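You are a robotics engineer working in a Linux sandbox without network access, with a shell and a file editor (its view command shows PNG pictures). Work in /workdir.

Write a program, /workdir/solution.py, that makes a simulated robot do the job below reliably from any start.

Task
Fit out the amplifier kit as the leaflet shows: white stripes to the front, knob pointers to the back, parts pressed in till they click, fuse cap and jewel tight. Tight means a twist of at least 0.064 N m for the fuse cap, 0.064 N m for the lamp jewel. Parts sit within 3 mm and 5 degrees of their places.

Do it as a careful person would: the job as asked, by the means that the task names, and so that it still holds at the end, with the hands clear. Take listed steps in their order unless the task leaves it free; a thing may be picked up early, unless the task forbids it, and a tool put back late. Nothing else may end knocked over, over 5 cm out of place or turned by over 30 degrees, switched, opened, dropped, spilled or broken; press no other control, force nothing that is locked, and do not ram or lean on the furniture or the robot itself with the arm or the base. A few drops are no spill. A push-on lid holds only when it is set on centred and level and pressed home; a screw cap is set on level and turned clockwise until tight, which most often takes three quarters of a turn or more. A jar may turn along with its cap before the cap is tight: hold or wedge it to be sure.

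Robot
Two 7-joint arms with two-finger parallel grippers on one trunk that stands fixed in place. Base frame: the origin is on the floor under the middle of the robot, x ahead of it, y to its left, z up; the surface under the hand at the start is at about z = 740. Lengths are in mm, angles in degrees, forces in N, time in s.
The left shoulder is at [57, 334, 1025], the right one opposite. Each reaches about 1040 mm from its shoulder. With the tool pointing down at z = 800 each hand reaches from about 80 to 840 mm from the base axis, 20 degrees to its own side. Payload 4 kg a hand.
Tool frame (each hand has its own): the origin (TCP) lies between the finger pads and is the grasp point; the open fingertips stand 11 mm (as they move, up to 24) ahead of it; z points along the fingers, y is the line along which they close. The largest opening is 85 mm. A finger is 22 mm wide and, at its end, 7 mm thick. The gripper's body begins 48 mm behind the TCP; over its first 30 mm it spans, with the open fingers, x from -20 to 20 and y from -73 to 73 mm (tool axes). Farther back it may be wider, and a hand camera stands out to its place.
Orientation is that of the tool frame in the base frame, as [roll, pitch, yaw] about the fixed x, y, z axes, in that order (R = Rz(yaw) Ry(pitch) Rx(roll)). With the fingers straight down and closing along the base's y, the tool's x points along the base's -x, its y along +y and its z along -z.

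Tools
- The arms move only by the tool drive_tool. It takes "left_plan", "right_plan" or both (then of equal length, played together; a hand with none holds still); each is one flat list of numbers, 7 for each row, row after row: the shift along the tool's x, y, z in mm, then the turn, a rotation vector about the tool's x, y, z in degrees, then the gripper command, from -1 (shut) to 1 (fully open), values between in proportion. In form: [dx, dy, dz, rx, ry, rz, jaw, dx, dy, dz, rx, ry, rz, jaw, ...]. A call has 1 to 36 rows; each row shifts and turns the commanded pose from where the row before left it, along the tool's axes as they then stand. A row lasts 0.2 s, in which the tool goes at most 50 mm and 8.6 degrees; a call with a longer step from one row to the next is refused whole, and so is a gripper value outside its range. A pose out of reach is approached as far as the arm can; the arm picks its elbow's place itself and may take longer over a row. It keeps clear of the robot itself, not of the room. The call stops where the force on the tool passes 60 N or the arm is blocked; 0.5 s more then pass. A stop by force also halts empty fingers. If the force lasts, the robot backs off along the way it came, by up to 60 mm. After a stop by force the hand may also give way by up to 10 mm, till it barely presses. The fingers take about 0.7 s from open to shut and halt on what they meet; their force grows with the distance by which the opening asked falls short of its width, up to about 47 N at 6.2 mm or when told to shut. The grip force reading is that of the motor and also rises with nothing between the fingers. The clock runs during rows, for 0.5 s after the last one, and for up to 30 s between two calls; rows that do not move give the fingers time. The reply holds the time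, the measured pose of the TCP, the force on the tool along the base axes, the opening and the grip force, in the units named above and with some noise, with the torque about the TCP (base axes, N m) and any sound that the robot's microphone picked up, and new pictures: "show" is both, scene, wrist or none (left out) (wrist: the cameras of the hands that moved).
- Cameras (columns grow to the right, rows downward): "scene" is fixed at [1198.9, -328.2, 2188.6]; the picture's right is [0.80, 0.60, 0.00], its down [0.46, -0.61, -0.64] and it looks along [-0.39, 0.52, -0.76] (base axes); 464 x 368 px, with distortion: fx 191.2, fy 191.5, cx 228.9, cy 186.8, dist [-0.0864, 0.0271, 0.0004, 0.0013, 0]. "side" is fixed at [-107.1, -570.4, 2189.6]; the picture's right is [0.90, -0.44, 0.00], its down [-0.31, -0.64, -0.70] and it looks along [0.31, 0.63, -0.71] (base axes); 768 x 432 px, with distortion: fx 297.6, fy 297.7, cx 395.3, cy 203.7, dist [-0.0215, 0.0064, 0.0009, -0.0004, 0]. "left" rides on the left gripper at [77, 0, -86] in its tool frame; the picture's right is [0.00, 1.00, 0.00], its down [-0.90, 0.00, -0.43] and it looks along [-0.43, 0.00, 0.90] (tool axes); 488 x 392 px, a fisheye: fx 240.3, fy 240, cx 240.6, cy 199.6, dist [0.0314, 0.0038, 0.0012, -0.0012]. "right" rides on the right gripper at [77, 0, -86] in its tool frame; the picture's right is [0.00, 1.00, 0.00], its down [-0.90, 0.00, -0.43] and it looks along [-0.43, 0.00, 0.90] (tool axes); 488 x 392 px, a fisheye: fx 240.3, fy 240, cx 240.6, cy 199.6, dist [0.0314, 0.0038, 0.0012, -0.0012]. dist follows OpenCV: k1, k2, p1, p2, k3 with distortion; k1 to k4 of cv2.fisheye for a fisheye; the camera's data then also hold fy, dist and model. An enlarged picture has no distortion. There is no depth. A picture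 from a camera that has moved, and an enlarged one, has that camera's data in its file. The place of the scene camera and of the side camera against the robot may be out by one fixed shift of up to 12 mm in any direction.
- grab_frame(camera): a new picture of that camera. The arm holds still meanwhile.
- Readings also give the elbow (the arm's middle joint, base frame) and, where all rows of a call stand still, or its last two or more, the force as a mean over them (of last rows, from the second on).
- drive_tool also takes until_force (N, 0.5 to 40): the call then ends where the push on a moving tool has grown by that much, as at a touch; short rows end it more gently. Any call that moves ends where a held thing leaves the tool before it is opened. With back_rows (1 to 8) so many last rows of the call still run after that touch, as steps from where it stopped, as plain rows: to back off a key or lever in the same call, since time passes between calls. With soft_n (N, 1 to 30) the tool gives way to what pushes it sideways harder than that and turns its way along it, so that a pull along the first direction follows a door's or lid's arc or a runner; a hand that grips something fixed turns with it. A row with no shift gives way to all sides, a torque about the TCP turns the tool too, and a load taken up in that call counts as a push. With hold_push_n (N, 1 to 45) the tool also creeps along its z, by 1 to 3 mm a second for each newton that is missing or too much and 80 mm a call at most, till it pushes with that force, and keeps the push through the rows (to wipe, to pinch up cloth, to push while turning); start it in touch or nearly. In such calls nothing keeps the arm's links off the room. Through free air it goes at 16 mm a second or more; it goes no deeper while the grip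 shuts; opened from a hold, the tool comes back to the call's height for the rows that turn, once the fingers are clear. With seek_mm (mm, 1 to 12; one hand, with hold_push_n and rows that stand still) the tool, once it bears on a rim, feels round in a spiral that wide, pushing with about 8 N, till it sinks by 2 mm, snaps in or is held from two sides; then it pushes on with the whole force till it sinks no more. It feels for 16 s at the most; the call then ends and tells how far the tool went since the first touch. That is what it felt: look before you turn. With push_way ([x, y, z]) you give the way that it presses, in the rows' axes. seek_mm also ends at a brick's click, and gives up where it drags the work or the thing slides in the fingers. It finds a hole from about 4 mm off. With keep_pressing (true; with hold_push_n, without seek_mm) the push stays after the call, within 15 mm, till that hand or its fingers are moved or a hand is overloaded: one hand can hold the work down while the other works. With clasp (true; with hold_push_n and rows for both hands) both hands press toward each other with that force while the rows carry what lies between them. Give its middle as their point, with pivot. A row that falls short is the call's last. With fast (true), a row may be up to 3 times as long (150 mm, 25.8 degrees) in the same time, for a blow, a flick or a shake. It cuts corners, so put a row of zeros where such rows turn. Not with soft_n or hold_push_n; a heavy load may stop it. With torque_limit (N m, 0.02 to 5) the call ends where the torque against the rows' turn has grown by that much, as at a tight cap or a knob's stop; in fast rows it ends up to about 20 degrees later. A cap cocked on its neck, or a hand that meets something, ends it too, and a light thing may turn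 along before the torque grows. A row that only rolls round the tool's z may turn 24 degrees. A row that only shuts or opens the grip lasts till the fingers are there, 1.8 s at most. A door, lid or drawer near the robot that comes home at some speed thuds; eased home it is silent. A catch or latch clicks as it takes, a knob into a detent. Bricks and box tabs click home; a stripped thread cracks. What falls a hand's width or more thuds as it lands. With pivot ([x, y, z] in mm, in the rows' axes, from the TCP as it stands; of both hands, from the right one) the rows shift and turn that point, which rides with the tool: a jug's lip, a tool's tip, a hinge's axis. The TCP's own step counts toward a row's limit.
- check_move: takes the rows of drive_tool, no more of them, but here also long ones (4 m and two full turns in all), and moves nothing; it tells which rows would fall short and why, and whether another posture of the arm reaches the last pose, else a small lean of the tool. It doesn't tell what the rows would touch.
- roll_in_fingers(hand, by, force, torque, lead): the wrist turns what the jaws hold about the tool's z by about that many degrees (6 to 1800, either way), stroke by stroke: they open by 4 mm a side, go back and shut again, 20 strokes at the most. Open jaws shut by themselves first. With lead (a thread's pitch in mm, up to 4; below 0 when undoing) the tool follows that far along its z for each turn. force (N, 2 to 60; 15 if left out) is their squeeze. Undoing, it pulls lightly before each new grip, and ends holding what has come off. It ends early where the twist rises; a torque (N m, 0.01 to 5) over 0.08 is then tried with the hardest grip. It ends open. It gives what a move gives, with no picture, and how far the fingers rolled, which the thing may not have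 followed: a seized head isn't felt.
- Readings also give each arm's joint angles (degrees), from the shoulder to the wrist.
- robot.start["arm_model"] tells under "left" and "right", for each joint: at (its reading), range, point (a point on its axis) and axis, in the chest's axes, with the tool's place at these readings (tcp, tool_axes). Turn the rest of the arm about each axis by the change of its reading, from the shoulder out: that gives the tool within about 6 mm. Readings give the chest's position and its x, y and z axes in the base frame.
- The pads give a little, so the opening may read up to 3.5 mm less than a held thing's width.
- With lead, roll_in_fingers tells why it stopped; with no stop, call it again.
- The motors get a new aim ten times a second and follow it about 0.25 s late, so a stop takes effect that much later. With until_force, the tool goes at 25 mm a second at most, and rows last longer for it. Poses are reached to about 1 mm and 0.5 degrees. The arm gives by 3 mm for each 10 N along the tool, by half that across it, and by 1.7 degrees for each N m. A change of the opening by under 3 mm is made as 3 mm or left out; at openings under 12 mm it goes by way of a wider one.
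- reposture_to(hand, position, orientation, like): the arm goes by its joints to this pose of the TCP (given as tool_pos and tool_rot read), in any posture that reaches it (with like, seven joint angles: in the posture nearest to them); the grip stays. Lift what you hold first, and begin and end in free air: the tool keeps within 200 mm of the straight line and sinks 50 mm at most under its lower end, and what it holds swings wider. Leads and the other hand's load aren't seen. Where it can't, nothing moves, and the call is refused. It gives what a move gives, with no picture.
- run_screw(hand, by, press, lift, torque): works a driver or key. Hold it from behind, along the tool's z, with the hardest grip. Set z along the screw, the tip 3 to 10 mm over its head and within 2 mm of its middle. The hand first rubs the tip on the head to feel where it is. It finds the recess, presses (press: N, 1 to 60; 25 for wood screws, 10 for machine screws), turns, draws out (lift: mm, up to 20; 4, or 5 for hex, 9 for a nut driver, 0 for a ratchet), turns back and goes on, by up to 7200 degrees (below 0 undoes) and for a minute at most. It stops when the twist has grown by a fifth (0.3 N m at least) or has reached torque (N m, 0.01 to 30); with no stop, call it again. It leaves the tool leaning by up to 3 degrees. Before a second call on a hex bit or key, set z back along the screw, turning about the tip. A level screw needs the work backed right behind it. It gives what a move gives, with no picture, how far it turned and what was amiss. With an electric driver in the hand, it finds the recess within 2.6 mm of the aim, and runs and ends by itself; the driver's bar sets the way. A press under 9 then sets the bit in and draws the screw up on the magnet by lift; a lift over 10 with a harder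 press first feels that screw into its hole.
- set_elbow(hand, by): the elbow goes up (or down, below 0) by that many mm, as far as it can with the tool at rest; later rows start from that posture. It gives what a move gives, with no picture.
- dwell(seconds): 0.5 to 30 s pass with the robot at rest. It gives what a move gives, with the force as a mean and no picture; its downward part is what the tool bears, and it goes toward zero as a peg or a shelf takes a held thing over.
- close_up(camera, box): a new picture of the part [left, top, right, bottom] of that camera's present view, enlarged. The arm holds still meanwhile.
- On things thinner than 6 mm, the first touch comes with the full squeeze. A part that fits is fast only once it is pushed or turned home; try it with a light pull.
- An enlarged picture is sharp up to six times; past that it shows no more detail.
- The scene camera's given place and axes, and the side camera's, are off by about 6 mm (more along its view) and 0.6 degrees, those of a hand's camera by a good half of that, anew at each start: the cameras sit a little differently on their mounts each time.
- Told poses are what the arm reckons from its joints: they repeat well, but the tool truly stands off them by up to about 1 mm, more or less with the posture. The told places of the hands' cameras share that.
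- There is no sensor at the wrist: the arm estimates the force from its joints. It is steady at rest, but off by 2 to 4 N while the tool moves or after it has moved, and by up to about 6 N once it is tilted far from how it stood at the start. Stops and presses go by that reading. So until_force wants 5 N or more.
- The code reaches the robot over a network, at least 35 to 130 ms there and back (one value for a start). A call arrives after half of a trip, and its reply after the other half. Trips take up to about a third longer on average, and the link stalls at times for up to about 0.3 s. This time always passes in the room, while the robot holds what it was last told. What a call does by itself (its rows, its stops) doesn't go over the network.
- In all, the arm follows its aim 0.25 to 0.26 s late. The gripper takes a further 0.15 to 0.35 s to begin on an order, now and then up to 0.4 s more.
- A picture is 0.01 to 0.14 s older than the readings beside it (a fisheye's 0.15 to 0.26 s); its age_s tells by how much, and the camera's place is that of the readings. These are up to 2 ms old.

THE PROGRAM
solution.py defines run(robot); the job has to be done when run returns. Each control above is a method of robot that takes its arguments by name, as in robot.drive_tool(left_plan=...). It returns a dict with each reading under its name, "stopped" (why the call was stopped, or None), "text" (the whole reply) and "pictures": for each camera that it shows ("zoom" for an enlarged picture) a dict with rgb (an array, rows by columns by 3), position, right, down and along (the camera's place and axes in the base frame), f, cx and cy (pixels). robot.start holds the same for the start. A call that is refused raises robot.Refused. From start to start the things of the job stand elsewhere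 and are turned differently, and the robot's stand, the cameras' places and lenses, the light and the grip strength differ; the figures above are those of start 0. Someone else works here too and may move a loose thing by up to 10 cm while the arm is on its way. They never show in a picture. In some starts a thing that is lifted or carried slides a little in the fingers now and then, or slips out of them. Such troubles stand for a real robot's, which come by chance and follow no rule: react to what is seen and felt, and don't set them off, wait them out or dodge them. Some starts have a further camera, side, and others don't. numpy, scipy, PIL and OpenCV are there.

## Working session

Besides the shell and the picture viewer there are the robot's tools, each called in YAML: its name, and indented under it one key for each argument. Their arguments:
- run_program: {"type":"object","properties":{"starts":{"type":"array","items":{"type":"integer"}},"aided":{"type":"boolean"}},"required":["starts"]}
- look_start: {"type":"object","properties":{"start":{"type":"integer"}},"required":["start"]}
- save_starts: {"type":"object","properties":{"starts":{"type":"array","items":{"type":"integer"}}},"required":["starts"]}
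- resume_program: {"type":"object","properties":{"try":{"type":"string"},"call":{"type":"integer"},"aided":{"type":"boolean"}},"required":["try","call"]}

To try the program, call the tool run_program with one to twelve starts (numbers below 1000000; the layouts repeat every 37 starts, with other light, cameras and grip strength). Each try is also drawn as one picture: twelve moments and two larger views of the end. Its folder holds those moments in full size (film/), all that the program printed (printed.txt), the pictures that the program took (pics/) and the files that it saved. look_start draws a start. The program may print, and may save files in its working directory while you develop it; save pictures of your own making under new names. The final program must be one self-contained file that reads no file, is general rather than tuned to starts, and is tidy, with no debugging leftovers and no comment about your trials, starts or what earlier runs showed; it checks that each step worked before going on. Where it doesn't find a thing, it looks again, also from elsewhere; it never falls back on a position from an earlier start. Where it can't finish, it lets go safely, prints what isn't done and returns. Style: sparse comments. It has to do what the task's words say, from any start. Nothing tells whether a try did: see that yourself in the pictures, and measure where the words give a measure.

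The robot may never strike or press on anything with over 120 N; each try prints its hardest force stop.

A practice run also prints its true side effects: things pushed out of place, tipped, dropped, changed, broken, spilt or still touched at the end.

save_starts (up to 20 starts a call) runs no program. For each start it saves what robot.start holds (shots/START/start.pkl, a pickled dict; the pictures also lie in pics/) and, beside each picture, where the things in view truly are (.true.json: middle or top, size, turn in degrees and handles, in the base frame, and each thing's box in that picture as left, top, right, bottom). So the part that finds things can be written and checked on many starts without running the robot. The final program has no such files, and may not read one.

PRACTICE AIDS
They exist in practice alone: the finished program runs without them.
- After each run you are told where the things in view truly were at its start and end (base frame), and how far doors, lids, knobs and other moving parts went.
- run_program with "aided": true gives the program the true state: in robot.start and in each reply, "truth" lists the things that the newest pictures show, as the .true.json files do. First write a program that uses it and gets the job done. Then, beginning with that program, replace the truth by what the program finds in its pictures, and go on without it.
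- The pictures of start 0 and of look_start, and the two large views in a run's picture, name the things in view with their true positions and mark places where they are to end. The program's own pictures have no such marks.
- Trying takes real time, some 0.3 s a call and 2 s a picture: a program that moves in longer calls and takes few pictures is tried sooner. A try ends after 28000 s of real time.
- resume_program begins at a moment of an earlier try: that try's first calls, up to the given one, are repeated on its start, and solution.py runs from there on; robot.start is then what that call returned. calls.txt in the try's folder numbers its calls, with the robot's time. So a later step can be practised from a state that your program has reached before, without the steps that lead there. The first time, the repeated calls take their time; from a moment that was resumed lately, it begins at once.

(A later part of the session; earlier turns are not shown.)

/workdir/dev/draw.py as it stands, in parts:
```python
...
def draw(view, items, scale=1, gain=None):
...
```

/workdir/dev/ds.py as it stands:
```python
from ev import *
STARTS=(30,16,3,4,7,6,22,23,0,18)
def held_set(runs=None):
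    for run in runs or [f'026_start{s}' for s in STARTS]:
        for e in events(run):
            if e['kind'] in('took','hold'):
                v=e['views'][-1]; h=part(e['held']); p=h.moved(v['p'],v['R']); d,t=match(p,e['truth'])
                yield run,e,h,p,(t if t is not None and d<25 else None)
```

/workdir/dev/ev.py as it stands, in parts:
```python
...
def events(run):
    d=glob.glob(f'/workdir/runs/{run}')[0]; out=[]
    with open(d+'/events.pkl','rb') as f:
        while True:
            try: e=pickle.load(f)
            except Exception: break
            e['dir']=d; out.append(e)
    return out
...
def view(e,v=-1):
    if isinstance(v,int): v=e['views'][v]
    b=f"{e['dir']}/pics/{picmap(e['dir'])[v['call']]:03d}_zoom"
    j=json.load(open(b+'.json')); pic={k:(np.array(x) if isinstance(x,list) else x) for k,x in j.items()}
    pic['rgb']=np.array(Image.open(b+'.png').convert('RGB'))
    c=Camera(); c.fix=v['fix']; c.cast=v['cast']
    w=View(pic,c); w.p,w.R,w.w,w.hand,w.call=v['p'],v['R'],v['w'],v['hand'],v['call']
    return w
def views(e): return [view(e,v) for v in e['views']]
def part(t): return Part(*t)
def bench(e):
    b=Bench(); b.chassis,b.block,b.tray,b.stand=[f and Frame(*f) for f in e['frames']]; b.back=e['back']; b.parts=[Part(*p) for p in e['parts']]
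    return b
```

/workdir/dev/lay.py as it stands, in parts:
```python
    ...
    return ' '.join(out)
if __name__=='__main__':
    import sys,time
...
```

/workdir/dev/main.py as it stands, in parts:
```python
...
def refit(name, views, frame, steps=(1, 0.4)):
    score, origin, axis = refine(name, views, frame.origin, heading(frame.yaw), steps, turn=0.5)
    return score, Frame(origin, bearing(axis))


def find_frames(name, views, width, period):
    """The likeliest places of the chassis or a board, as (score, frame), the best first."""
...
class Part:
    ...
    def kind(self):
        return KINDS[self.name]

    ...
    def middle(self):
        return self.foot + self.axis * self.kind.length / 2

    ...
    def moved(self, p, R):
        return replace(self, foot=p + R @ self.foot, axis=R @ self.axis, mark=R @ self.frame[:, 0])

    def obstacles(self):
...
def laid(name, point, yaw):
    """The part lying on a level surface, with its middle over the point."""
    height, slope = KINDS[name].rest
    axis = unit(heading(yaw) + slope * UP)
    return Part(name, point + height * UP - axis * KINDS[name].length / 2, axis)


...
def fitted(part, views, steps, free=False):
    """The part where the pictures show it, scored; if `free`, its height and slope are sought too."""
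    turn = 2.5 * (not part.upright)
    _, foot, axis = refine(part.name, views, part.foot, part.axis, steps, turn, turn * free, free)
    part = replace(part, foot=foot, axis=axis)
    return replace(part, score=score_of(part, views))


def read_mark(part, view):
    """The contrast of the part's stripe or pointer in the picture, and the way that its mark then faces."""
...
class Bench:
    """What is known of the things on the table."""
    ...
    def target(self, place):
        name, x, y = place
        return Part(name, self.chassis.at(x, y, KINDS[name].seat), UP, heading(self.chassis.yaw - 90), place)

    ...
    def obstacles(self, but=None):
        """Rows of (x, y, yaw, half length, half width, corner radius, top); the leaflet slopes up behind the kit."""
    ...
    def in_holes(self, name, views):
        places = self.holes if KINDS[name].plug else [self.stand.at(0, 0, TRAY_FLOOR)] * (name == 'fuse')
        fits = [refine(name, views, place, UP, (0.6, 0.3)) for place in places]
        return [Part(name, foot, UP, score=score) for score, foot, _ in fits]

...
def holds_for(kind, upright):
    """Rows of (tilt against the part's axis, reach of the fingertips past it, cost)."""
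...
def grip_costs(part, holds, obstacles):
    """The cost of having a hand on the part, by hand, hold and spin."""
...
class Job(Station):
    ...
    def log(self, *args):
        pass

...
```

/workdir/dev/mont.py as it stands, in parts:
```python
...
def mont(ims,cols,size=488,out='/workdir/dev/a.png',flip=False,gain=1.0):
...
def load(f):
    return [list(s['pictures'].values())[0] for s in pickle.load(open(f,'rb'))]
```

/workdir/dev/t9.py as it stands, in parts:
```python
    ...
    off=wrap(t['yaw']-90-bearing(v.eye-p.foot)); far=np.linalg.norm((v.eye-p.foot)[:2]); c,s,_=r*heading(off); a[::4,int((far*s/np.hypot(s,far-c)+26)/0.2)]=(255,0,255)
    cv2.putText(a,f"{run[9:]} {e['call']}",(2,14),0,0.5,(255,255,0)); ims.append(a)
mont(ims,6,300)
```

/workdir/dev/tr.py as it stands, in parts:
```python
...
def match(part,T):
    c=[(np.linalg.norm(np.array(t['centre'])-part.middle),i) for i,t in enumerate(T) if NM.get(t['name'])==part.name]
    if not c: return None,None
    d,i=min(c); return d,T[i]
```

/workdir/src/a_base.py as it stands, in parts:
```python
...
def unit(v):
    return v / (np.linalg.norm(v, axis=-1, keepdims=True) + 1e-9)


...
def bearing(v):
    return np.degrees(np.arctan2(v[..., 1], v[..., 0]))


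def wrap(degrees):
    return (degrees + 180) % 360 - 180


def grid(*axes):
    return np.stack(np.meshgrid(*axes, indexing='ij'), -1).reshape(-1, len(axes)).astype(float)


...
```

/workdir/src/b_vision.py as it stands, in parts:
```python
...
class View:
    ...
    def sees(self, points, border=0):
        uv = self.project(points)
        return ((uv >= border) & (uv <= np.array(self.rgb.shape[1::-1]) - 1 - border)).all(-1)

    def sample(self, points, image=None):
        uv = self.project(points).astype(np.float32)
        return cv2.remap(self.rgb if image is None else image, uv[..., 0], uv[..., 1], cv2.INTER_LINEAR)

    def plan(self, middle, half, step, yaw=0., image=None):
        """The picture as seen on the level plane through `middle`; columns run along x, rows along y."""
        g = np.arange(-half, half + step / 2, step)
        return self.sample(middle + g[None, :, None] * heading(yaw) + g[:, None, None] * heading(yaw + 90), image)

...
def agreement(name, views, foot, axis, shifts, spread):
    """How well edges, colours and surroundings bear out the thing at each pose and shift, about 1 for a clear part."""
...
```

View /workdir/dev/a.png

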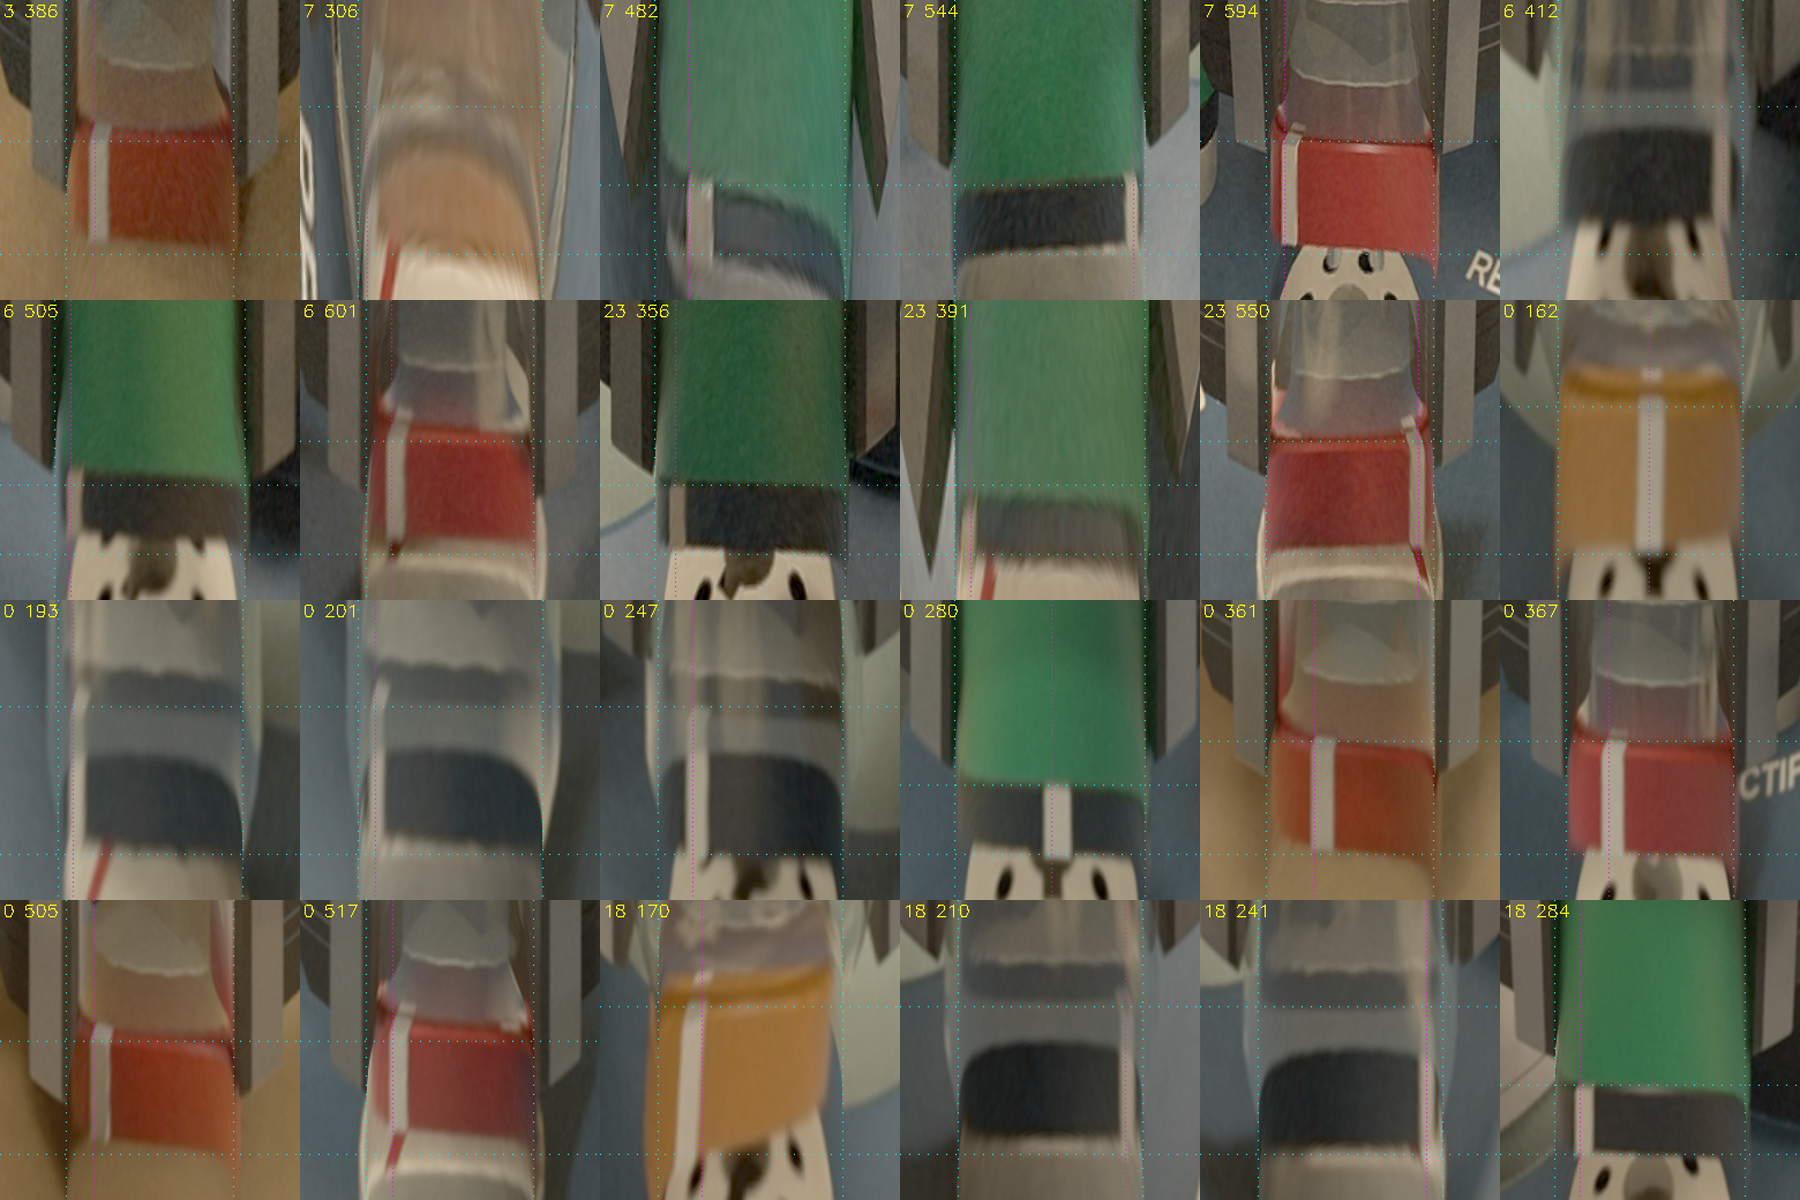

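```bash
cd /workdir/dev; cat > mk.py <<'EOF'
from ds import *
def unrolled(part,view,heights,radius,across):
    high=(view.eye-part.foot)@part.axis; out=view.eye-part.foot-high*part.axis; far=np.linalg.norm(out); x=out/far; y=np.cross(part.axis,x)
    beta=np.arcsin(across/far); ray=-np.cos(beta)[:,None]*x+np.sin(beta)[:,None]*y
    pts=part.foot+out+ray*(far*np.cos(beta)-np.sqrt(np.maximum(radius**2-across**2,0)))[:,None]
    return view.sample(pts+heights[:,None,None]*part.axis)
def data():
    import os
    if os.path.exists('mk.pkl'): return pickle.load(open('mk.pkl','rb'))
    out=[]
    for s in STARTS:
        for e in events(f'026_start{s}'):
            if e['kind'] in('took','hold'): v=e['views'][-1]; p=part(e['held']).moved(v['p'],v['R'])
            elif e['kind']=='mark': p=part(e['part'])
            elif e['kind']=='reach': p=part(e['part'])
            else: continue
            d,t=match(p,e['truth'])
            if t is None or d>20 or not p.kind.keyed or not p.upright or t['tilt']>5: continue
            dz=t['centre'][2]-p.middle[2]; q=replace(p,foot=p.foot+p.axis*(dz if abs(dz)>1.5 else 0))
            out.append((s,dict(dir=e['dir'],views=e['views'][-1:],kind=e['kind'],call=e['call']),q,t['yaw']-90.))
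    pickle.dump(out,open('mk.pkl','wb')); return out
if __name__=='__main__':
    import collections; W=collections.defaultdict(list); S=np.arange(-26,26,0.1)
    for s,e,p,yaw in data():
        if p.name=='knob' or e['kind'] not in('mark','hold'): continue
        v=view(e); off=wrap(yaw-bearing(v.eye-p.foot))
        if abs(off)>25: continue
        for k,(z0,r,z1,r1,c) in enumerate(p.kind.walls[:2]):
            if r!=r1: continue
            a=np.log(unrolled(p,v,np.linspace(z0+2,min(z1-2,z0+16),12),r,S)+12.).mean(0)
            G=np.linalg.norm(np.gradient(cv2.GaussianBlur(a,(1,0),0,sigmaY=2),axis=0),axis=1)
            cw=grid(np.arange(-2,2.01,.05),r+np.arange(-1.2,1.2,.05)); sc=np.interp(cw[:,0]-cw[:,1],S,G)*np.interp(cw[:,0]+cw[:,1],S,G)
            W[p.name,k,e['kind']].append(cw[sc.argmax()])
    for k in sorted(W): print(k,len(W[k]),np.percentile(np.array(W[k])[:,1],[20,50,80]))
EOF
python3 mk.py
```

```text
('capacitor', 0, 'hold') 20 [15.81 16.4  16.56]
('capacitor', 0, 'mark') 6 [15.8 16.2 16.5]
('capacitor', 1, 'hold') 20 [16.35 17.33 17.65]
('capacitor', 1, 'mark') 6 [16.3  16.43 16.5 ]
('output', 0, 'hold') 14 [15.38 15.65 15.85]
('output', 0, 'mark') 5 [15.18 15.4  15.71]
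('output', 1, 'hold') 14 [17.53 18.3  18.48]
('output', 1, 'mark') 5 [17.3 17.3 18.4]
('preamp', 0, 'hold') 18 [14.67 14.83 15.25]
('preamp', 0, 'mark') 8 [13.9 14.1 14.3]
('preamp', 1, 'hold') 18 [13.5  14.53 14.65]
('preamp', 1, 'mark') 8 [13.15 13.68 13.97]
('rectifier', 0, 'hold') 17 [15.77 16.15 16.29]
('rectifier', 0, 'mark') 1 [15.8 15.8 15.8]
```

```bash
cd /workdir/dev; cat > t10.py <<'EOF'
from mk import *
import collections
S=np.arange(-26,26,0.1)
def lateral(p,v):
    return unit(np.cross(p.axis,v.eye-p.foot))
def soft(p,v):
    d=np.arange(-2.5,2.51,0.1); y=lateral(p,v)
    sc=agreement(p.name,[v],p.foot[None],p.axis[None],np.outer(d,y),0.7)[0]
    w=np.maximum(sc-0.8*sc.max(),0); return replace(p,foot=p.foot+y*(w@d)/w.sum())
def sym(p,v):
    z0,r,z1=p.kind.walls[0][:3]; hs=np.linspace(z0+1.5,z1+(12 if p.name in('capacitor','output') else -3),16)
    a=cv2.GaussianBlur(np.log(unrolled(p,v,hs,r,S)+12.),(0,0),2.5,sigmaY=1.5)
    G=np.sqrt(np.linalg.norm(np.gradient(a,axis=1),axis=2)).mean(0)
    c=np.arange(-2.5,2.51,.05); w=np.arange(r-1.2,r+3,0.1)
    A,B=np.interp(c[:,None]-w,S,G),np.interp(c[:,None]+w,S,G); A=A-A.mean(1,keepdims=True); B=B-B.mean(1,keepdims=True)
    sc=(A*B).sum(1); return replace(p,foot=p.foot+lateral(p,v)*c[(sc*np.exp(-c**2/8)).argmax()])
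def strips(p,v):
    z0,r,z1=p.kind.walls[0][:3]; hs=np.linspace(z0+1.5,z1-3,12)
    a=cv2.GaussianBlur(np.log(unrolled(p,v,hs,r,S)+12.),(0,0),2,sigmaY=1)
    G=np.median(np.linalg.norm(np.gradient(a,axis=1),axis=2),0)
    cw=grid(np.arange(-2,2.01,.05),r+np.arange(-0.6,0.21,.05)); sc=np.interp(cw[:,0]-cw[:,1],S,G)*np.interp(cw[:,0]+cw[:,1],S,G)*np.exp(-cw[:,0]**2/4)
    return replace(p,foot=p.foot+lateral(p,v)*cw[sc.argmax(),0])
R=collections.defaultdict(list)
for s,e,p,yaw in data():
    if p.name=='knob': continue
    v=view(e); off=wrap(yaw-bearing(v.eye-p.foot))
    if abs(off)>55: continue
    row=[]
    for f in (lambda p,v:p,soft,sym,strips):
        c,m=read_mark(f(p,v),v); row.append(wrap(bearing(m)-yaw) if c>0.28 else np.nan)
    R[{'took':'hold'}.get(e['kind'],e['kind']),int(abs(off)//14)*14].append(row+[off])
for k in sorted(R):
    a=np.array(R[k]); print(k,len(a),'miss',np.isnan(a).sum(0)[:4],'rms',np.sqrt(np.nanmean(a**2,0))[:4].round(1),'max',np.nanmax(abs(a),0)[:4].round(1),'bias*sign',np.nanmean(a*np.sign(a[:,4:]),0)[:4].round(1))
EOF
python3 t10.py
```

```text
('hold', 0) 52 miss [0 0 0 0] rms [1.4 1.1 1.6 1. ] max [3.7 2.  5.7 2.3] bias*sign [ 0.3 -0.4  0.5  0.2]
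('hold', 14) 63 miss [0 0 0 0] rms [2.1 1.5 2.1 1.4] max [6.5 3.9 6.8 3.9] bias*sign [-0.7 -0.6 -1.2 -0.9]
('hold', 28) 106 miss [1 1 1 1] rms [2.3 3.3 4.8 2.8] max [ 6.6  8.7 13.6 12.2] bias*sign [-1.1 -2.4  0.3 -0.5]
('hold', 42) 45 miss [8 6 6 6] rms [3.6 3.4 5.1 4.3] max [ 8.4  9.9 11.8 14.1] bias*sign [-2.6  0.8  0.9  1. ]
('mark', 0) 14 miss [0 0 0 0] rms [3.  0.9 0.8 0.9] max [7.  1.7 2.9 2.7] bias*sign [ 0.5 -0.6 -0.5 -0.3]
('mark', 14) 7 miss [0 0 0 0] rms [3.2 0.6 0.9 0.7] max [6.7 0.9 1.7 1.3] bias*sign [ 0.2 -0.4 -0.7 -0.5]
('mark', 28) 5 miss [2 2 2 2] rms [4.9 2.8 1.6 3.4] max [8.4 3.8 2.4 5.8] bias*sign [-3.4 -2.5 -1.5 -2.6]
('mark', 42) 2 miss [0 0 0 0] rms [1.9 2.3 1.2 1. ] max [2.5 2.4 1.3 1.1] bias*sign [-1.8 -2.3  0.1 -0.1]
('reach', 0) 19 miss [2 2 2 2] rms [2.5 0.5 1.9 1.4] max [6.9 0.9 3.3 3.6] bias*sign [ 0.7 -0.3 -0.8  0.1]
('reach', 14) 20 miss [1 1 1 1] rms [4.2 0.9 2.2 4. ] max [10.8  1.5  5.6 11.1] bias*sign [-0.4 -0.5  0.5 -0.1]
('reach', 28) 37 miss [3 3 5 4] rms [4.7 2.1 3.4 5.3] max [14.3  4.3  9.8 17.8] bias*sign [-0.6 -1.5  0.4  0.4]
('reach', 42) 16 miss [7 4 6 7] rms [3.5 2.  3.5 4. ] max [5.  5.  5.2 7.1] bias*sign [-0.7 -0.8  2.4  2.4]
```

```bash
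cd /workdir/dev; cat > t11.py <<'EOF'
from ds import *
ims=[];n=0
for run,e,h,p,t in held_set():
    if p.name!='knob' or e['kind']!='hold': continue
    n+=1
    if n%3: continue
    v=view(e); a=v.plan(p.foot+18*p.axis,16,0.16,bearing(p.mark)+90)[::-1]; a=np.clip((a/255.)**0.6*270,0,255).astype(np.uint8)
    cv2.putText(a,f"{run[9:]} {e['call']}",(2,14),0,0.5,(255,255,0)); ims.append(a)
mont(ims[:27],9,200)
EOF
python3 t11.py
```

```text
(no output)
```

View /workdir/dev/a.png

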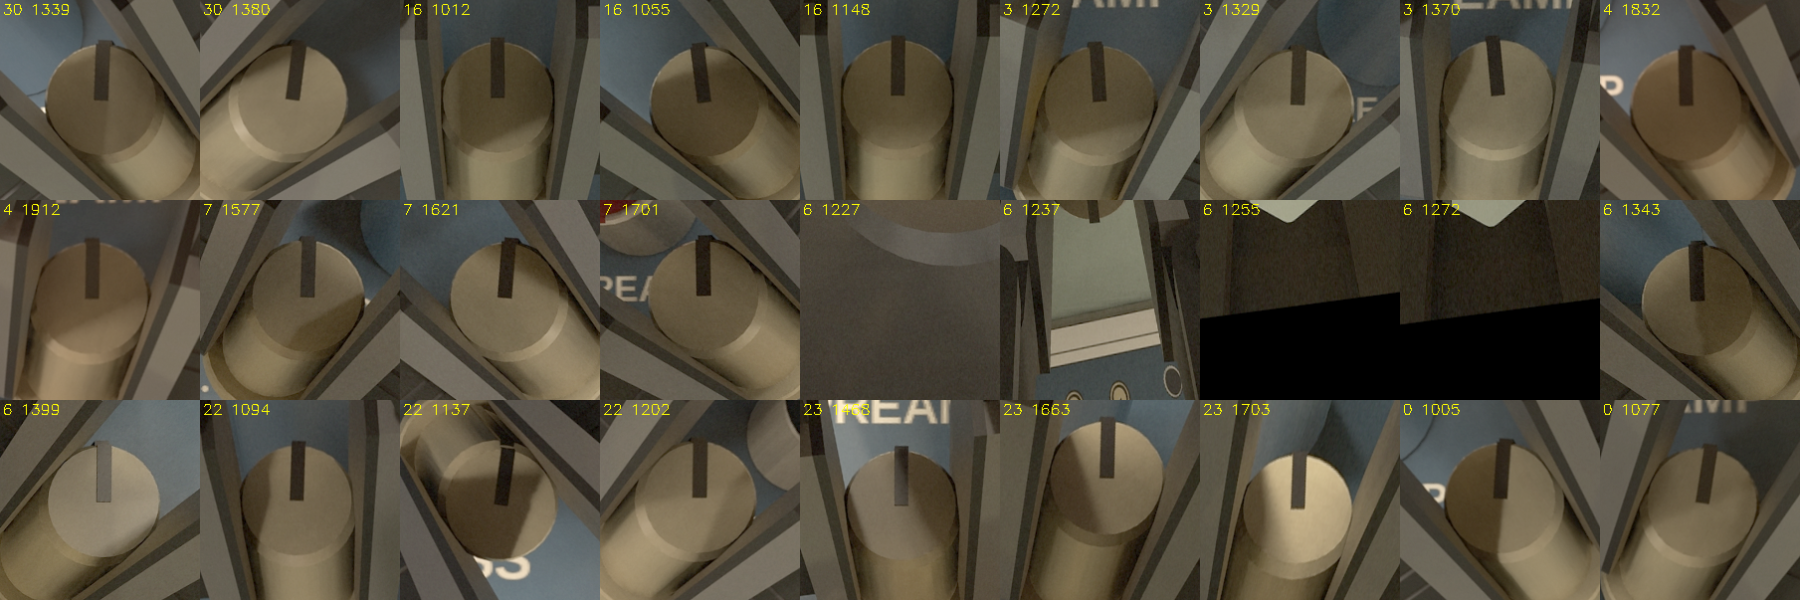

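```bash
cd /workdir/dev; cat > t12.py <<'EOF'
from ds import *
import collections
R=collections.defaultdict(list); sl=np.arange(-24,24,0.25); bad=[]
for run,e,h,p,t in held_set():
    if e['kind']=='took': h0=h
    v=view(e); p=h0.moved(v.p,v.R); d,t=match(p,e['truth'])
    true=(np.array(t['centre'])-p.middle)@p.axis if t is not None and d<25 else 0
    if not v.sees(p.middle,100): continue
    sc=agreement(p.name,[v],p.foot[None],p.axis[None],np.outer(sl,p.axis),0.6)[0]
    near=abs(sl-true)<2.6; k=sc.argmax(); kn=np.where(near,sc,0).argmax(); far=sc[abs(sl-true)>4].max()
    R[p.name,p.upright and abs(v.R[2,2])>0.7].append((sc[kn],far,sl[kn]-true))
    if far>0.9*sc[kn]: bad.append((run[9:],e['call'],p.name,round(true,1),sl[k],round(float(sc[kn]),2),round(float(far),2),round(np.degrees(np.arccos(-v.R[:,2]@p.axis)))))
for k in sorted(R):
    a=np.array(R[k]); print(k,len(a),'true',np.percentile(a[:,0],[0,10,50]),'false',np.percentile(a[:,1],[50,90,100]),'err',np.percentile(a[:,2],[5,50,95]))
print(len(bad)); print(*[' '.join(map(str,b)) for b in bad],sep=' | ')
EOF
python3 t12.py
```

```text
('cap', np.False_) 4 true [1.16 1.16 1.21] false [0.88 0.93 0.96] err [-0.71 -0.5   0.14]
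('cap', np.True_) 98 true [0.76 1.   1.36] false [0.95 1.05 1.11] err [-0.75  0.5   1.5 ]
('capacitor', np.True_) 65 true [0.51 0.8  0.97] false [0.64 0.75 0.81] err [-1.91 -0.6   1.62]
('fuse', np.True_) 26 true [0.36 0.42 0.65] false [0.84 1.12 1.37] err [-2.47  0.14  2.23]
('jewel', np.True_) 20 true [0.65 0.82 0.98] false [0.63 0.86 1.33] err [-2.02  0.    1.29]
('knob', np.True_) 134 true [0.05 0.34 0.54] false [0.39 0.6  0.73] err [-1.5  -0.12  2.25]
('output', np.False_) 8 true [0.65 0.8  1.1 ] false [0.88 1.01 1.04] err [-1.09  1.06  2.38]
('output', np.True_) 61 true [0.66 0.88 1.12] false [0.83 1.11 1.25] err [-1.95 -0.55  0.79]
('preamp', np.False_) 28 true [0.61 0.65 0.81] false [0.7  0.89 1.04] err [-1.74  0.81  2.41]
('preamp', np.True_) 113 true [0.57 0.77 0.94] false [0.66 0.84 1.26] err [-2.4  -1.1   1.14]
('rectifier', np.True_) 33 true [0.33 0.51 0.78] false [0.63 0.92 1.01] err [-2.13 -0.1   1.86]
('shield', np.False_) 6 true [0.13 0.13 0.18] false [0.32 0.48 0.5 ] err [-2.02  2.15  2.53]
('shield', np.True_) 80 true [0.33 0.47 0.99] false [0.57 0.74 1.04] err [-2.36 -0.45  0.46]
109
30 512 preamp -0.1 -3.75 0.99 0.96 0 | 30 581 preamp 0.6 -2.25 0.99 0.95 0 | 30 1300 knob 0 -0.25 0.36 0.36 0 | 16 472 preamp -2.4 1.75 0.76 0.83 0 | 16 478 preamp -2.2 -2.0 0.79 0.77 0 | 16 707 fuse -0.5 7.0 0.92 1.28 0 | 16 715 fuse -0.5 9.0 0.8 1.17 0 | 16 717 fuse -0.6 6.5 0.89 1.08 0 | 16 1006 knob 0 0.0 0.34 0.32 0 | 3 202 rectifier -0.7 -1.75 0.6 0.56 0 | 3 552 preamp -0.4 -4.0 1.05 1.04 0 | 3 696 fuse -0.1 2.75 1.31 1.37 0 | 3 919 cap 0 0.25 1.0 0.91 0 | 3 991 cap 0 -0.25 1.0 0.92 0 | 4 372 output 0.0 0.0 1.13 1.03 0 | 4 404 output -1.6 -3.0 0.87 0.79 90 | 4 441 output 0.6 -21.75 0.65 0.73 70 | 4 706 preamp -1.3 0.0 0.86 0.86 45 | 4 713 preamp -1.6 -1.0 1.39 1.26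 45 | 4 797 shield 0.9 -3.0 0.45 0.47 0 | 4 832 shield 3.2 -3.75 0.54 0.64 0 | 4 839 shield 3.5 -0.5 0.5 0.6 0 | 4 841 shield 3.1 -2.75 0.61 0.73 0 | 4 874 shield -0.1 -3.0 0.74 0.77 0 | 4 898 shield 3.0 10.5 0.21 0.31 65 | 4 904 shield 3.6 10.0 0.32 0.5 65 | 4 910 shield 3.5 -12.75 0.31 0.47 65 | 4 1052 shield 4.1 -8.75 0.14 0.33 70 | 4 1058 shield 4.8 -9.25 0.14 0.26 70 | 4 1065 shield 5.0 -9.75 0.13 0.24 70 | 4 1627 jewel 0 -1.5 0.95 0.88 0 | 4 1788 knob 0 -5.0 0.36 0.43 0 | 4 1794 knob 0 -3.75 0.62 0.6 0 | 4 1802 knob 0 -5.75 0.42 0.49 0 | 4 1825 knob 0.1 1.0 0.29 0.28 0 | 4 1832 knob -0.3 2.75 0.39 0.36 0 | 4 1840 knob 0.8 -0.25 0.32 0.31 0 | 4 1912 knob 0 -0.75 0.65 0.6 0 | 7 306 rectifier -0.2 -5.0 0.43 0.45 20 | 7 313 rectifier -0.1 -3.0 0.5 0.51 20 | 7 352 output 0.0 8.0 0.78 0.79 12 | 7 469 capacitor -0.7 -0.75 0.57 0.53 20 | 7 475 capacitor -0.2 -3.0 0.8 0.74 20 | 7 482 capacitor -0.1 -1.75 0.67 0.65 20 | 7 658 preamp 2.3 -1.0 0.98 1.0 95 | 7 664 preamp 1.4 -2.0 1.02 1.04 95 | 7 761 preamp -0.7 4.25 0.57 0.63 4 | 7 767 preamp -0.8 5.0 0.57 0.74 4 | 7 774 preamp -0.2 4.25 0.65 0.72 4 | 7 953 shield -0.5 -7.75 0.47 0.48 8 | 7 959 shield -0.1 -7.75 0.33 0.39 8 | 7 1157 fuse -0.1 -6.75 0.37 0.47 20 | 7 1163 fuse -0.0 -24.0 0.36 1.0 20 | 7 1192 cap 0 3.75 0.84 0.84 12 | 6 239 rectifier -0.0 0.75 1.1 1.01 0 | 6 245 rectifier -0.1 1.25 0.76 0.75 0 | 6 272 output 0.2 0.25 0.81 0.75 0 | 6 406 output -0.0 3.0 0.66 0.61 0 | 6 435 output 0.6 0.25 0.93 0.87 0 | 6 551 preamp -3.4 -7.0 1.05 0.98 0 | 6 558 preamp -3.0 -6.25 1.15 1.2 0 | 6 594 preamp -0.8 3.25 0.64 0.67 0 | 6 1213 knob 0 -8.5 0.28 0.31 0 | 6 1227 knob 0 9.25 0.05 0.08 0 | 6 1229 knob 0 -0.5 0.33 0.32 0 | 6 1235 knob 0 5.25 0.05 0.07 0 | 6 1237 knob 0 -0.25 0.32 0.3 0 | 6 1243 knob 0 5.75 0.05 0.06 0 | 22 206 rectifier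 -0.2 3.0 0.9 0.88 12 | 22 465 preamp -0.1 0.0 0.71 0.68 70 | 22 1137 knob -0.6 0.5 0.43 0.41 4 | 23 192 rectifier -1.1 2.25 0.56 0.54 4 | 23 385 capacitor -0.8 -3.5 0.51 0.48 20 | 23 398 capacitor -0.2 -3.75 0.82 0.79 20 | 23 476 preamp -0.2 -3.5 0.92 0.84 0 | 23 483 preamp -0.2 -3.75 0.9 0.87 0 | 23 1071 jewel 0 -8.5 1.08 1.33 28 | 23 1077 jewel 0 -11.0 0.65 0.84 28 | 23 1454 knob 0 -1.0 0.33 0.3 0 | 23 1663 knob 0 4.0 0.4 0.5 8 | 23 1669 knob 0 5.25 0.43 0.48 8 | 0 162 rectifier -0.3 -0.25 0.63 0.57 0 | 0 227 output 0.9 -2.0 0.88 0.82 0 | 0 584 shield 0.1 22.0 0.39 0.39 0 | 0 646 shield -3.8 -4.25 0.38 0.35 0 | 0 679 fuse 0.1 -2.75 0.88 0.86 0 | 0 969 knob 0 -0.25 0.34 0.31 0 | 0 1115 knob 0 1.25 0.59 0.55 0 | 18 170 rectifier -1.2 8.75 0.33 0.33 0 | 18 178 rectifier -1.3 -1.25 0.35 0.35 0 | 18 429 preamp 0.3 4.0 0.73 0.71 90 | 18 500 preamp -0.2 2.75 0.87 0.82 0 | 18 546 preamp -0.7 1.25 0.74 0.74 90 | 18 552 preamp -0.5 1.25 0.65 0.65 90 | 18 570 preamp -0.2 1.5 0.8 0.73 70 | 18 573 preamp -0.5 3.5 0.69 0.76 70 | 18 583 preamp -0.2 4.25 0.64 0.66 70 | 18 590 preamp -0.1 4.5 0.64 0.66 70 | 18 597 preamp -0.3 4.5 0.68 0.69 70 | 18 604 preamp -1.1 4.25 0.61 0.67 70 | 18 853 fuse -0.3 10.75 0.52 0.92 20 | 18 860 fuse -0.1 19.0 0.42 0.88 20 | 18 862 fuse -0.4 8.0 0.43 0.83 20 | 18 866 fuse 0.1 21.5 0.42 1.01 20 | 18 868 fuse 0.1 9.75 0.5 0.99 20 | 18 874 fuse 0.5 20.75 0.48 0.91 20 | 18 876 fuse 0.2 10.5 0.44 0.99 20 | 18 881 fuse 0.5 22.75 0.48 0.55 20 | 18 895 fuse 0.8 23.5 0.43 0.49 20
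```

```bash
cd /workdir; for s in 30 16 3 4 7 6 22 23 0 18; do echo -n "$s: "; awk '/LEG/{n=substr($4,3,3)} /hold_=/ && /snap/{split($4,a,"="); printf "%s%s ",n,a[2]} /until=/ && /snap/{printf "%s! ",n}' runs/026_start$s/log.txt; echo; done; for s in 30 16 3 4 7 6 22 23 0 18; do echo -n "$s seeks: "; awk '/LEG/{n=substr($4,3,3)} /until=/{t=$2; gsub(/[\[\]]/," "); z=$7} /seek_/{gsub(/[\[\]]/," "); printf "%s(%.0fs %.0fmm %s) ",n,$2-t,z-$8,($0~/sank/?"ok":($0~/snap/?"snap":$NF))}' runs/026_start$s/log.txt | cut -c1-420; echo; done; grep -h "seek_" runs/026_start*/log.txt | sed 's/.* w [0-9.]* //' | sort | uniq -c; grep -h -i "seek\|spiral\|since the first" runs/02[01]_start36/printed.txt | head -3 | cut -c1-400
```

```text
30: rec25 out25 out25 cap25 cap35 pre25 pre25 pre25 pre25 shi25 shi35 shi25 shi35 kno35 kno25 kno35 kno35 
16: rec25 out25 out35 cap25 cap35 pre25 pre25 pre25 pre25 shi45 shi25 shi35 shi35 kno25 kno35 kno45 kno35 
3: rec25 out25 out25 cap35 cap35 pre25 pre25 pre25 pre25 shi25 shi25 shi25 shi35 kno35 kno35 kno25 kno35 
4: rec25 out25 out25 cap35 cap25 pre25 pre25 pre25 pre25 shi35 shi35 shi35 kno35 kno35 kno35 kno35 
7: rec25 out25 out25 cap35 cap35 pre25 pre25 pre25 pre25 shi25 shi35 shi35 kno45 kno45 kno45 kno45 
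6: rec25 out25 out25 cap35 cap35 pre25 pre25 pre25 shi35 shi25 shi25 shi25 kno25 kno35 kno35 kno45 
22: rec25 out25 out25 cap25 cap35 pre25 pre25 pre25 shi35 shi25 shi35 shi35 kno45 kno25 kno45 kno25 
23: rec25 out25 cap35 cap35 pre25 pre35 pre25 pre35 shi25 shi35 shi25 shi25 kno25 kno25 kno25 kno35 
0: rec25 out25 out35 cap25 cap35 pre25 pre25 pre25 pre25 shi35 shi25 shi25 shi25 kno45 kno35 kno35 kno25 
18: rec25 out25 out25 cap35 cap35 pre25 pre25 pre25 shi25 shi35 shi35 shi35 kno35 kno45 kno25 kno35 
30 seeks: shi(6s 13mm ok) cap(12s 13mm ok) jew(9s 5mm ok) 

16 seeks: shi(6s 13mm ok) shi(9s 13mm ok) fus(9s -0mm ok) fus(8s 0mm ok) cap(6s 13mm ok) jew(6s 5mm ok) 

3 seeks: pre(4s 10mm ok) shi(18s 14mm 35.7) cap(17s 0mm 22.8) cap(17s 0mm 22.8) cap(17s 0mm 22.8) cap(17s 0mm 22.8) cap(17s 0mm 22.8) cap(17s 0mm 22.8) cap(17s 0mm 22.8) cap(17s 0mm 22.8) cap(17s 0mm 22.8) cap(17s 0mm 22.8) cap(17s 0mm 22.8) cap(17s 0mm 22.8) cap(17s 0mm 22.8) cap(17s 0mm 22.8) cap(17s 0mm 22.8) 

4 seeks: pre(6s 11mm ok) shi(6s 13mm ok) shi(5s 19mm ok) shi(5s 13mm ok) cap(17s 13mm ok) jew(10s 5mm ok) kno(5s 11mm ok) kno(5s 11mm ok) kno(8s 9mm ok) 

7 seeks: shi(5s 13mm ok) jew(6s 5mm ok) kno(6s 1mm ok) 

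6 seeks: out(17s 10mm ok) shi(5s 0mm ok) jew(13s 5mm ok) kno(8s -0mm ok) kno(9s 9mm ok) kno(8s 0mm ok) 

22 seeks: rec(17s 0mm 42.3) kno(6s 9mm ok) 

23 seeks: shi(5s 13mm ok) fus(14s 16mm ok) cap(17s 0mm 22.4) cap(17s 0mm 22.4) cap(17s 0mm 22.4) cap(17s 0mm 22.4) cap(17s 0mm 22.4) cap(17s 0mm 22.4) cap(17s 0mm 22.4) cap(17s 0mm 22.4) cap(17s 0mm 22.4) cap(17s 0mm 22.4) cap(17s 0mm 22.4) cap(17s 0mm 22.4) jew(114s 38mm ok) kno(3s 9mm ok) 

0 seeks: out(17s 0mm 36.5) shi(4s 13mm ok) cap(4s 13mm ok) jew(8s 5mm ok) kno(13s 11mm ok) 

18 seeks: rec(4s 11mm ok) pre(9s -0mm ok) shi(6s 13mm ok) shi(6s 13mm ok) shi(10s 12mm ok) fus(6s 16mm ok) fus(8s 16mm ok) fus(7s 10mm ok) fus(6s 8mm ok) fus(6s 7mm ok) fus(6s 7mm ok) cap(17s 0mm 22.8) cap(17s 13mm ok) kno(6s 10mm ok) kno(3s 10mm ok) 

     31  
     51  it sank and bears again, or is held from two 
seek t=28.4 p=[ 461.6 -164.7  826.6] rpy=[-179.6   -0.6  180. ] F=[ 0.9 -0.5  2.2] M=[0.07 0.2  0.06] w=23.9 g=55.5 the right tool went since the first touch: [-0.5, 0.1, -4.0] stopped in row 6 (right hand): it sank and bears again, or is held from two sides; the commanded pose is now the measured one
```

```bash
cd /workdir/dev; cat > t13.py <<'EOF'
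from ds import *
import sys
for s in (30,16,4,23,6):
    e=[e for e in events(f'026_start{s}') if e['kind']=='survey'][0]
    V=[view(e,v) for v in e['views'][:12]]
    for v in V: v.camera.cast=e['fixes'][v.hand][1]
    t=time.time(); F=find_frames('block',V,560,90); print(s,len(e['views']),round(time.time()-t))
    for sc,f in F[:6]:
        st,g=refit('tray',V,f,(2,1,0.5)); b=Bench(); b.block=f; b.tray=g
        hs=np.max([[p.score for p in b.in_holes(n,V)] for n in ('preamp','capacitor','output','rectifier')],0)
        print('  ',f.origin[:2].round(),round(f.yaw),round(sc,2),'tray',round(st,2),'holes',np.sort(hs)[::-1][:7])
EOF
python3 t13.py
```

```text
30 44 3
   [838. 478.] 1 1.09 tray 0.75 holes [0.42 0.26 0.23 0.23 0.17 0.17 0.16]
   [839. 315.] 0 0.91 tray 0.67 holes [0.28 0.22 0.2  0.15 0.15 0.12 0.1 ]
   [598. 321.] 2 0.88 tray 0.51 holes [1.13 1.08 1.02 1.01 0.94 0.9  0.86]
   [ 632. -344.] 86 0.85 tray 1.15 holes [0.49 0.42 0.41 0.39 0.38 0.35 0.29]
   [839. 420.] 1 0.78 tray 0.6 holes [0.22 0.21 0.18 0.18 0.17 0.14 0.12]
   [839. 392.] 1 0.74 tray 0.66 holes [0.19 0.16 0.14 0.1  0.1  0.09 0.09]
16 46 2
   [843. 473.] 0 0.95 tray 0.71 holes [0.46 0.29 0.25 0.22 0.2  0.16 0.14]
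   [ 611. -355.] 2 0.82 tray 1.1 holes [0.52 0.5  0.43 0.37 0.23 0.22 0.12]
   [841. 311.] -1 0.8 tray 0.62 holes [0.27 0.21 0.17 0.17 0.15 0.13 0.11]
   [842. 385.] 0 0.79 tray 0.69 holes [0.27 0.14 0.13 0.1  0.1  0.09 0.09]
   [596. 311.] -1 0.63 tray 0.38 holes [1.   0.9  0.88 0.83 0.77 0.75 0.73]
   [844. 584.] -3 0.53 tray 0.52 holes [0.31 0.24 0.2  0.2  0.16 0.13 0.12]
4 46 3
   [603. 261.] -1 0.94 tray 0.49 holes [0.99 0.81 0.79 0.54 0.52 0.5  0.41]
   [834. 426.] 0 0.91 tray 0.67 holes [0.42 0.27 0.23 0.21 0.2  0.16 0.16]
   [838. 348.] 85 0.66 tray 0.6 holes [0.26 0.18 0.16 0.14 0.11 0.11 0.08]
   [832. 263.] 0 0.64 tray 0.52 holes [0.27 0.22 0.16 0.14 0.14 0.14 0.12]
   [ 602. -410.] -2 0.61 tray 0.92 holes [0.48 0.32 0.23 0.2  0.18 0.18 0.1 ]
   [836. 542.] -2 0.54 tray 0.43 holes [0.36 0.33 0.28 0.21 0.21 0.2  0.13]
23 26 3
   [693. 422.] 7 1.48 tray 0.72 holes [1.15 1.09 1.03 0.98 0.96 0.94 0.91]
   [ 728. -267.] 0 1.08 tray 1.42 holes [0.54 0.44 0.34 0.3  0.27 0.23 0.23]
   [686. 472.] 7 0.59 tray 0.31 holes [0.29 0.26 0.24 0.2  0.2  0.15 0.14]
   [822. 438.] 7 0.57 tray 0.33 holes [1.08 0.88 0.22 0.21 0.21 0.19 0.18]
   [ 779. -265.] 2 0.56 tray 0.63 holes [0.25 0.22 0.21 0.21 0.18 0.17 0.13]
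   [ 677. -266.] 1 0.46 tray 0.55 holes [0.25 0.21 0.17 0.16 0.14 0.13 0.11]
6 38 3
   [ 602. -456.] -3 1.36 tray 1.14 holes [0.92 0.63 0.54 0.47 0.27 0.22 0.18]
   [613. 208.] 0 0.65 tray 0.45 holes [0.49 0.47 0.45 0.41 0.38 0.3  0.29]
   [839. 215.] 0 0.61 tray 0.54 holes [0.21 0.15 0.12 0.1  0.1  0.09 0.08]
   [738. 599.] 0 0.57 tray 0.31 holes [0.27 0.2  0.1  0.08 0.07 0.07 0.04]
   [538. 597.] 0 0.56 tray 0.34 holes [0.16 0.14 0.12 0.11 0.1  0.04 0.04]
   [647. 598.] 0 0.52 tray 0.29 holes [0.06 0.06 0.05 0.05 0.04 0.04 0.04]
```

```bash
cd /workdir/dev; cat > t14.py <<'EOF'
from map import *
E=events('026_start22'); e=[e for e in E if e['kind']=='search' and e['call']>770][0]; b=bench(e)
f=[part(x['part']) for x in E if x['kind']=='examine' and x['part'][0]=='fuse' and x['call']>770]
print([(p.foot,p.axis) for p in f[:2]], b.stand)
p=[q for q in bench([x for x in E if x['kind']=='survey'][0]).parts if q.name=='fuse'][0]; print(p.foot)
tg=b.target(('fuse',-162,-70)); H=holds_for(p.kind,True); print(tg.foot)
for n,q in(('start',p),('end',tg)):
    c=grip_costs(q,H,b.obstacles()).min(2)
    for h in (0,1): print(n,h,{int(t):round(float(c[h][H[:,0]==t].min())) for t in sorted(set(H[:,0])) if np.isfinite(c[h][H[:,0]==t].min())})
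print(H[::3].round(1).tolist())
EOF
python3 t14.py; grep -h "LEG ('fuse\|LEG ('jewel\|LEG ('cap'" ../runs/026_start*/log.txt | awk '{$1="";$2="";$3="";$5="";$6="";print}' | cut -c1-60 | tr '\n' ';'
```

```text
[] Frame(origin=array([ 646.2, -242.1,    0. ]), yaw=np.float64(0.0999999999000087))
[ 645.6 -241.5  746. ]
[591.55 170.98 796.  ]
start 0 {-40: 23, -36: 23, -32: 23, -28: 23, -24: 23, -20: 26, 20: 28, 24: 23, 28: 23, 32: 23, 36: 23, 40: 23}
start 1 {-40: 23, -36: 23, -32: 23, -28: 23, -24: 23, -20: 23, -16: 23, -12: 23, -8: 22, -4: 20, 0: 18, 4: 20, 8: 22, 12: 23, 16: 23, 20: 23, 24: 23, 28: 23, 32: 23, 36: 23, 40: 23}
end 0 {-40: 19, -36: 17, -32: 16, -28: 14, -24: 12, -20: 11, -16: 12, -12: 15, -8: 18, -4: 21, 0: 21, 4: 21, 8: 18, 12: 15, 16: 12, 20: 11, 24: 12, 28: 14, 32: 16, 36: 17, 40: 19}
end 1 {-40: 19, -36: 17, -32: 16, -28: 14, -24: 12, -20: 11, -16: 12, -12: 15, -8: 19, 8: 20, 12: 15, 16: 12, 20: 11, 24: 12, 28: 14, 32: 16, 36: 17, 40: 19}
[[-40.0, 3.2, 18.3], [-28.0, 4.9, 12.5], [-16.0, 6.7, 7.8], [-4.0, 8.8, 3.5], [4.0, 8.8, 3.5], [16.0, 6.7, 7.8], [28.0, 4.9, 12.5], [40.0, 3.2, 18.3]]
   ('fuse',   R [0. 9.] spin 15.0 cost 38 home;   ('cap',   R [ 0. 15.] spin 330.0 cost 1 home;   ('jewel',   R [0. 8.5] spin 270.0 cost 29 home;   ('fuse',   R [0. 9.] spin 0.0 cost 37 home;   ('cap',   R [ 0. 15.] spin 335.0 cost 1 home;   ('jewel',   R [36. 2.51] spin 60.0 cost 52 home;   ('fuse',   L [20. 6.11] spin 190.0 cost 40 home;   ('cap',   L [24. 11.52] spin 145.0 cost 9 home;   ('cap',   L [28. 11.14] spin 100.0 cost 10 home;   ('jewel',   R [0. 8.5] spin 275.0 cost 32 home;   ('jewel',   R [0. 8.5] spin 275.0 cost 30 home;   ('fuse',   R [20. 6.11] spin 315.0 cost 40 home;   ('jewel',   R [0. 8.5] spin 270.0 cost 29 home;   ('fuse',   R [0. 9.] spin 15.0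 cost 37 home;   ('cap',   R [ 0. 15.] spin 10.0 cost 1 home;   ('cap',   R [-70. 3.] spin 180.0 cost 25 stop [ 544. -120;   ('cap',   L [ 0. 15.] spin 320.0 cost 1 home;   ('cap',   L [ 0. 15.] spin 320.0 cost 1 home;   ('cap',   L [ 0. 15.] spin 320.0 cost 1 home;   ('cap',   L [ 0. 15.] spin 320.0 cost 1 home;   ('cap',   L [ 0. 15.] spin 320.0 cost 1 home;   ('jewel',   R [-28. 3.78] spin 110.0 cost 42 home;   ('fuse',   R [0. 9.] spin 0.0 cost 37 home;   ('cap',   R [-70. 3.] spin 185.0 cost 44 stop [ 376. -240;   ('cap',   L [ 0. 15.] spin 340.0 cost 1 home;   ('cap',   L [ 0. 15.] spin 340.0 cost 1 home;   ('cap',   L [ 0. 15.] spin 340.0 cost 1 home;   ('cap',   L [ 0. 15.] spin 340.0 cost 1 home;   ('cap',   L [ 0. 15.] spin 340.0 cost 1 home;   ('cap',   L [ 0. 15.] spin 340.0 cost 1 home;   ('jewel',   R [0. 8.5] spin 270.0 cost 30 home;   ('cap',   R [ 0. 15.] spin 325.0 cost 1 home;   ('jewel',   R [0. 8.5] spin 10.0 cost 6 home;   ('cap',   R [ 0. 15.] spin 315.0 cost 1 home;   ('jewel',   R [0. 8.5] spin 325.0 cost 6 home;   ('fuse',   R [0. 9.] spin 0.0 cost 37 home;   ('cap',   R [ 0. 15.] spin 40.0 cost 1 home;   ('jewel',   R [36. 2.51] spin 55.0 cost 54 home;   ('fuse',   R [-20. 6.11] spin 355.0 cost 40 home;   ('cap',   R [-12. 13.] spin 315.0 cost 6 home;   ('jewel',   R [0. 8.5] spin 240.0 cost 30 home;
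```

```bash
cd /workdir/dev; cat > t15.py <<'EOF'
from ds import *
ims=[]
for s,calls in ((4,(296,965,1118)),(7,(230,)),):
    for e in events(f'026_start{s}'):
        if e['kind']=='examine' and e['call'] in calls:
            p=part(e['part']); g=part(e['guess']); d,t=match(p,e['truth']); V=views(e)
            print(s,e['call'],'guess',g.middle,g.axis,'fit',p.middle,p.axis,t and (t['centre'],t['yaw']))
            if t:
                for turn in (0,180):
                    q=laid('shield',np.r_[t['centre'][:2],t['centre'][2]-18.3],t['yaw']+turn); f=fitted(q,V,(1,0.5,0.3)); print('   ',turn,f.middle,round(f.score,2))
            for v in V: ims.append(draw(v,[(p.name,p.foot,p.axis)]))
mont(ims,4,420)
EOF
python3 t15.py
```

```text
4 296 guess [ 721.6 -286.   758.5] [ 0.1  -0.99 -0.05] fit [ 720.7 -299.8  759.7] [-0.12  0.98  0.18] ([722.0, -298.0, 758.0], -85.0)
    0 [ 720.2 -294.6  758.2] 0.69
    180 [ 720.7 -299.9  758.2] 0.9
4 965 guess [ 476.8 -323.9  758.5] [-0.09 -0.99 -0.06] fit [ 475.  -326.9  751.6] [-0.12 -0.96  0.26] ([441.0, -368.0, 759.0], -91.0)
    0 [ 443.6 -373.4  759.2] 0.04
    180 [ 443.4 -373.4  759.2] 0.05
4 1118 guess [ 479.5 -350.   758.5] [-0.19 -0.98 -0.09] fit [ 473.2 -355.7  758.5] [-0.02 -1.    0.  ] ([448.0, -394.0, 759.0], -106.0)
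    0 [ 452.5 -394.   759.2] 0.03
    180 [ 452.  -393.7  759.2] 0.03
7 230 guess [ 733.6 -507.9  764.5] [-0.88 -0.47 -0.05] fit [ 722.5 -513.6  764.5] [-0.89 -0.46  0.  ] ([715.0, -518.0, 764.0], 29.0)
    0 [ 714.8 -517.7  764.2] 0.57
    180 [ 716.8 -516.5  764.2] 0.87
```

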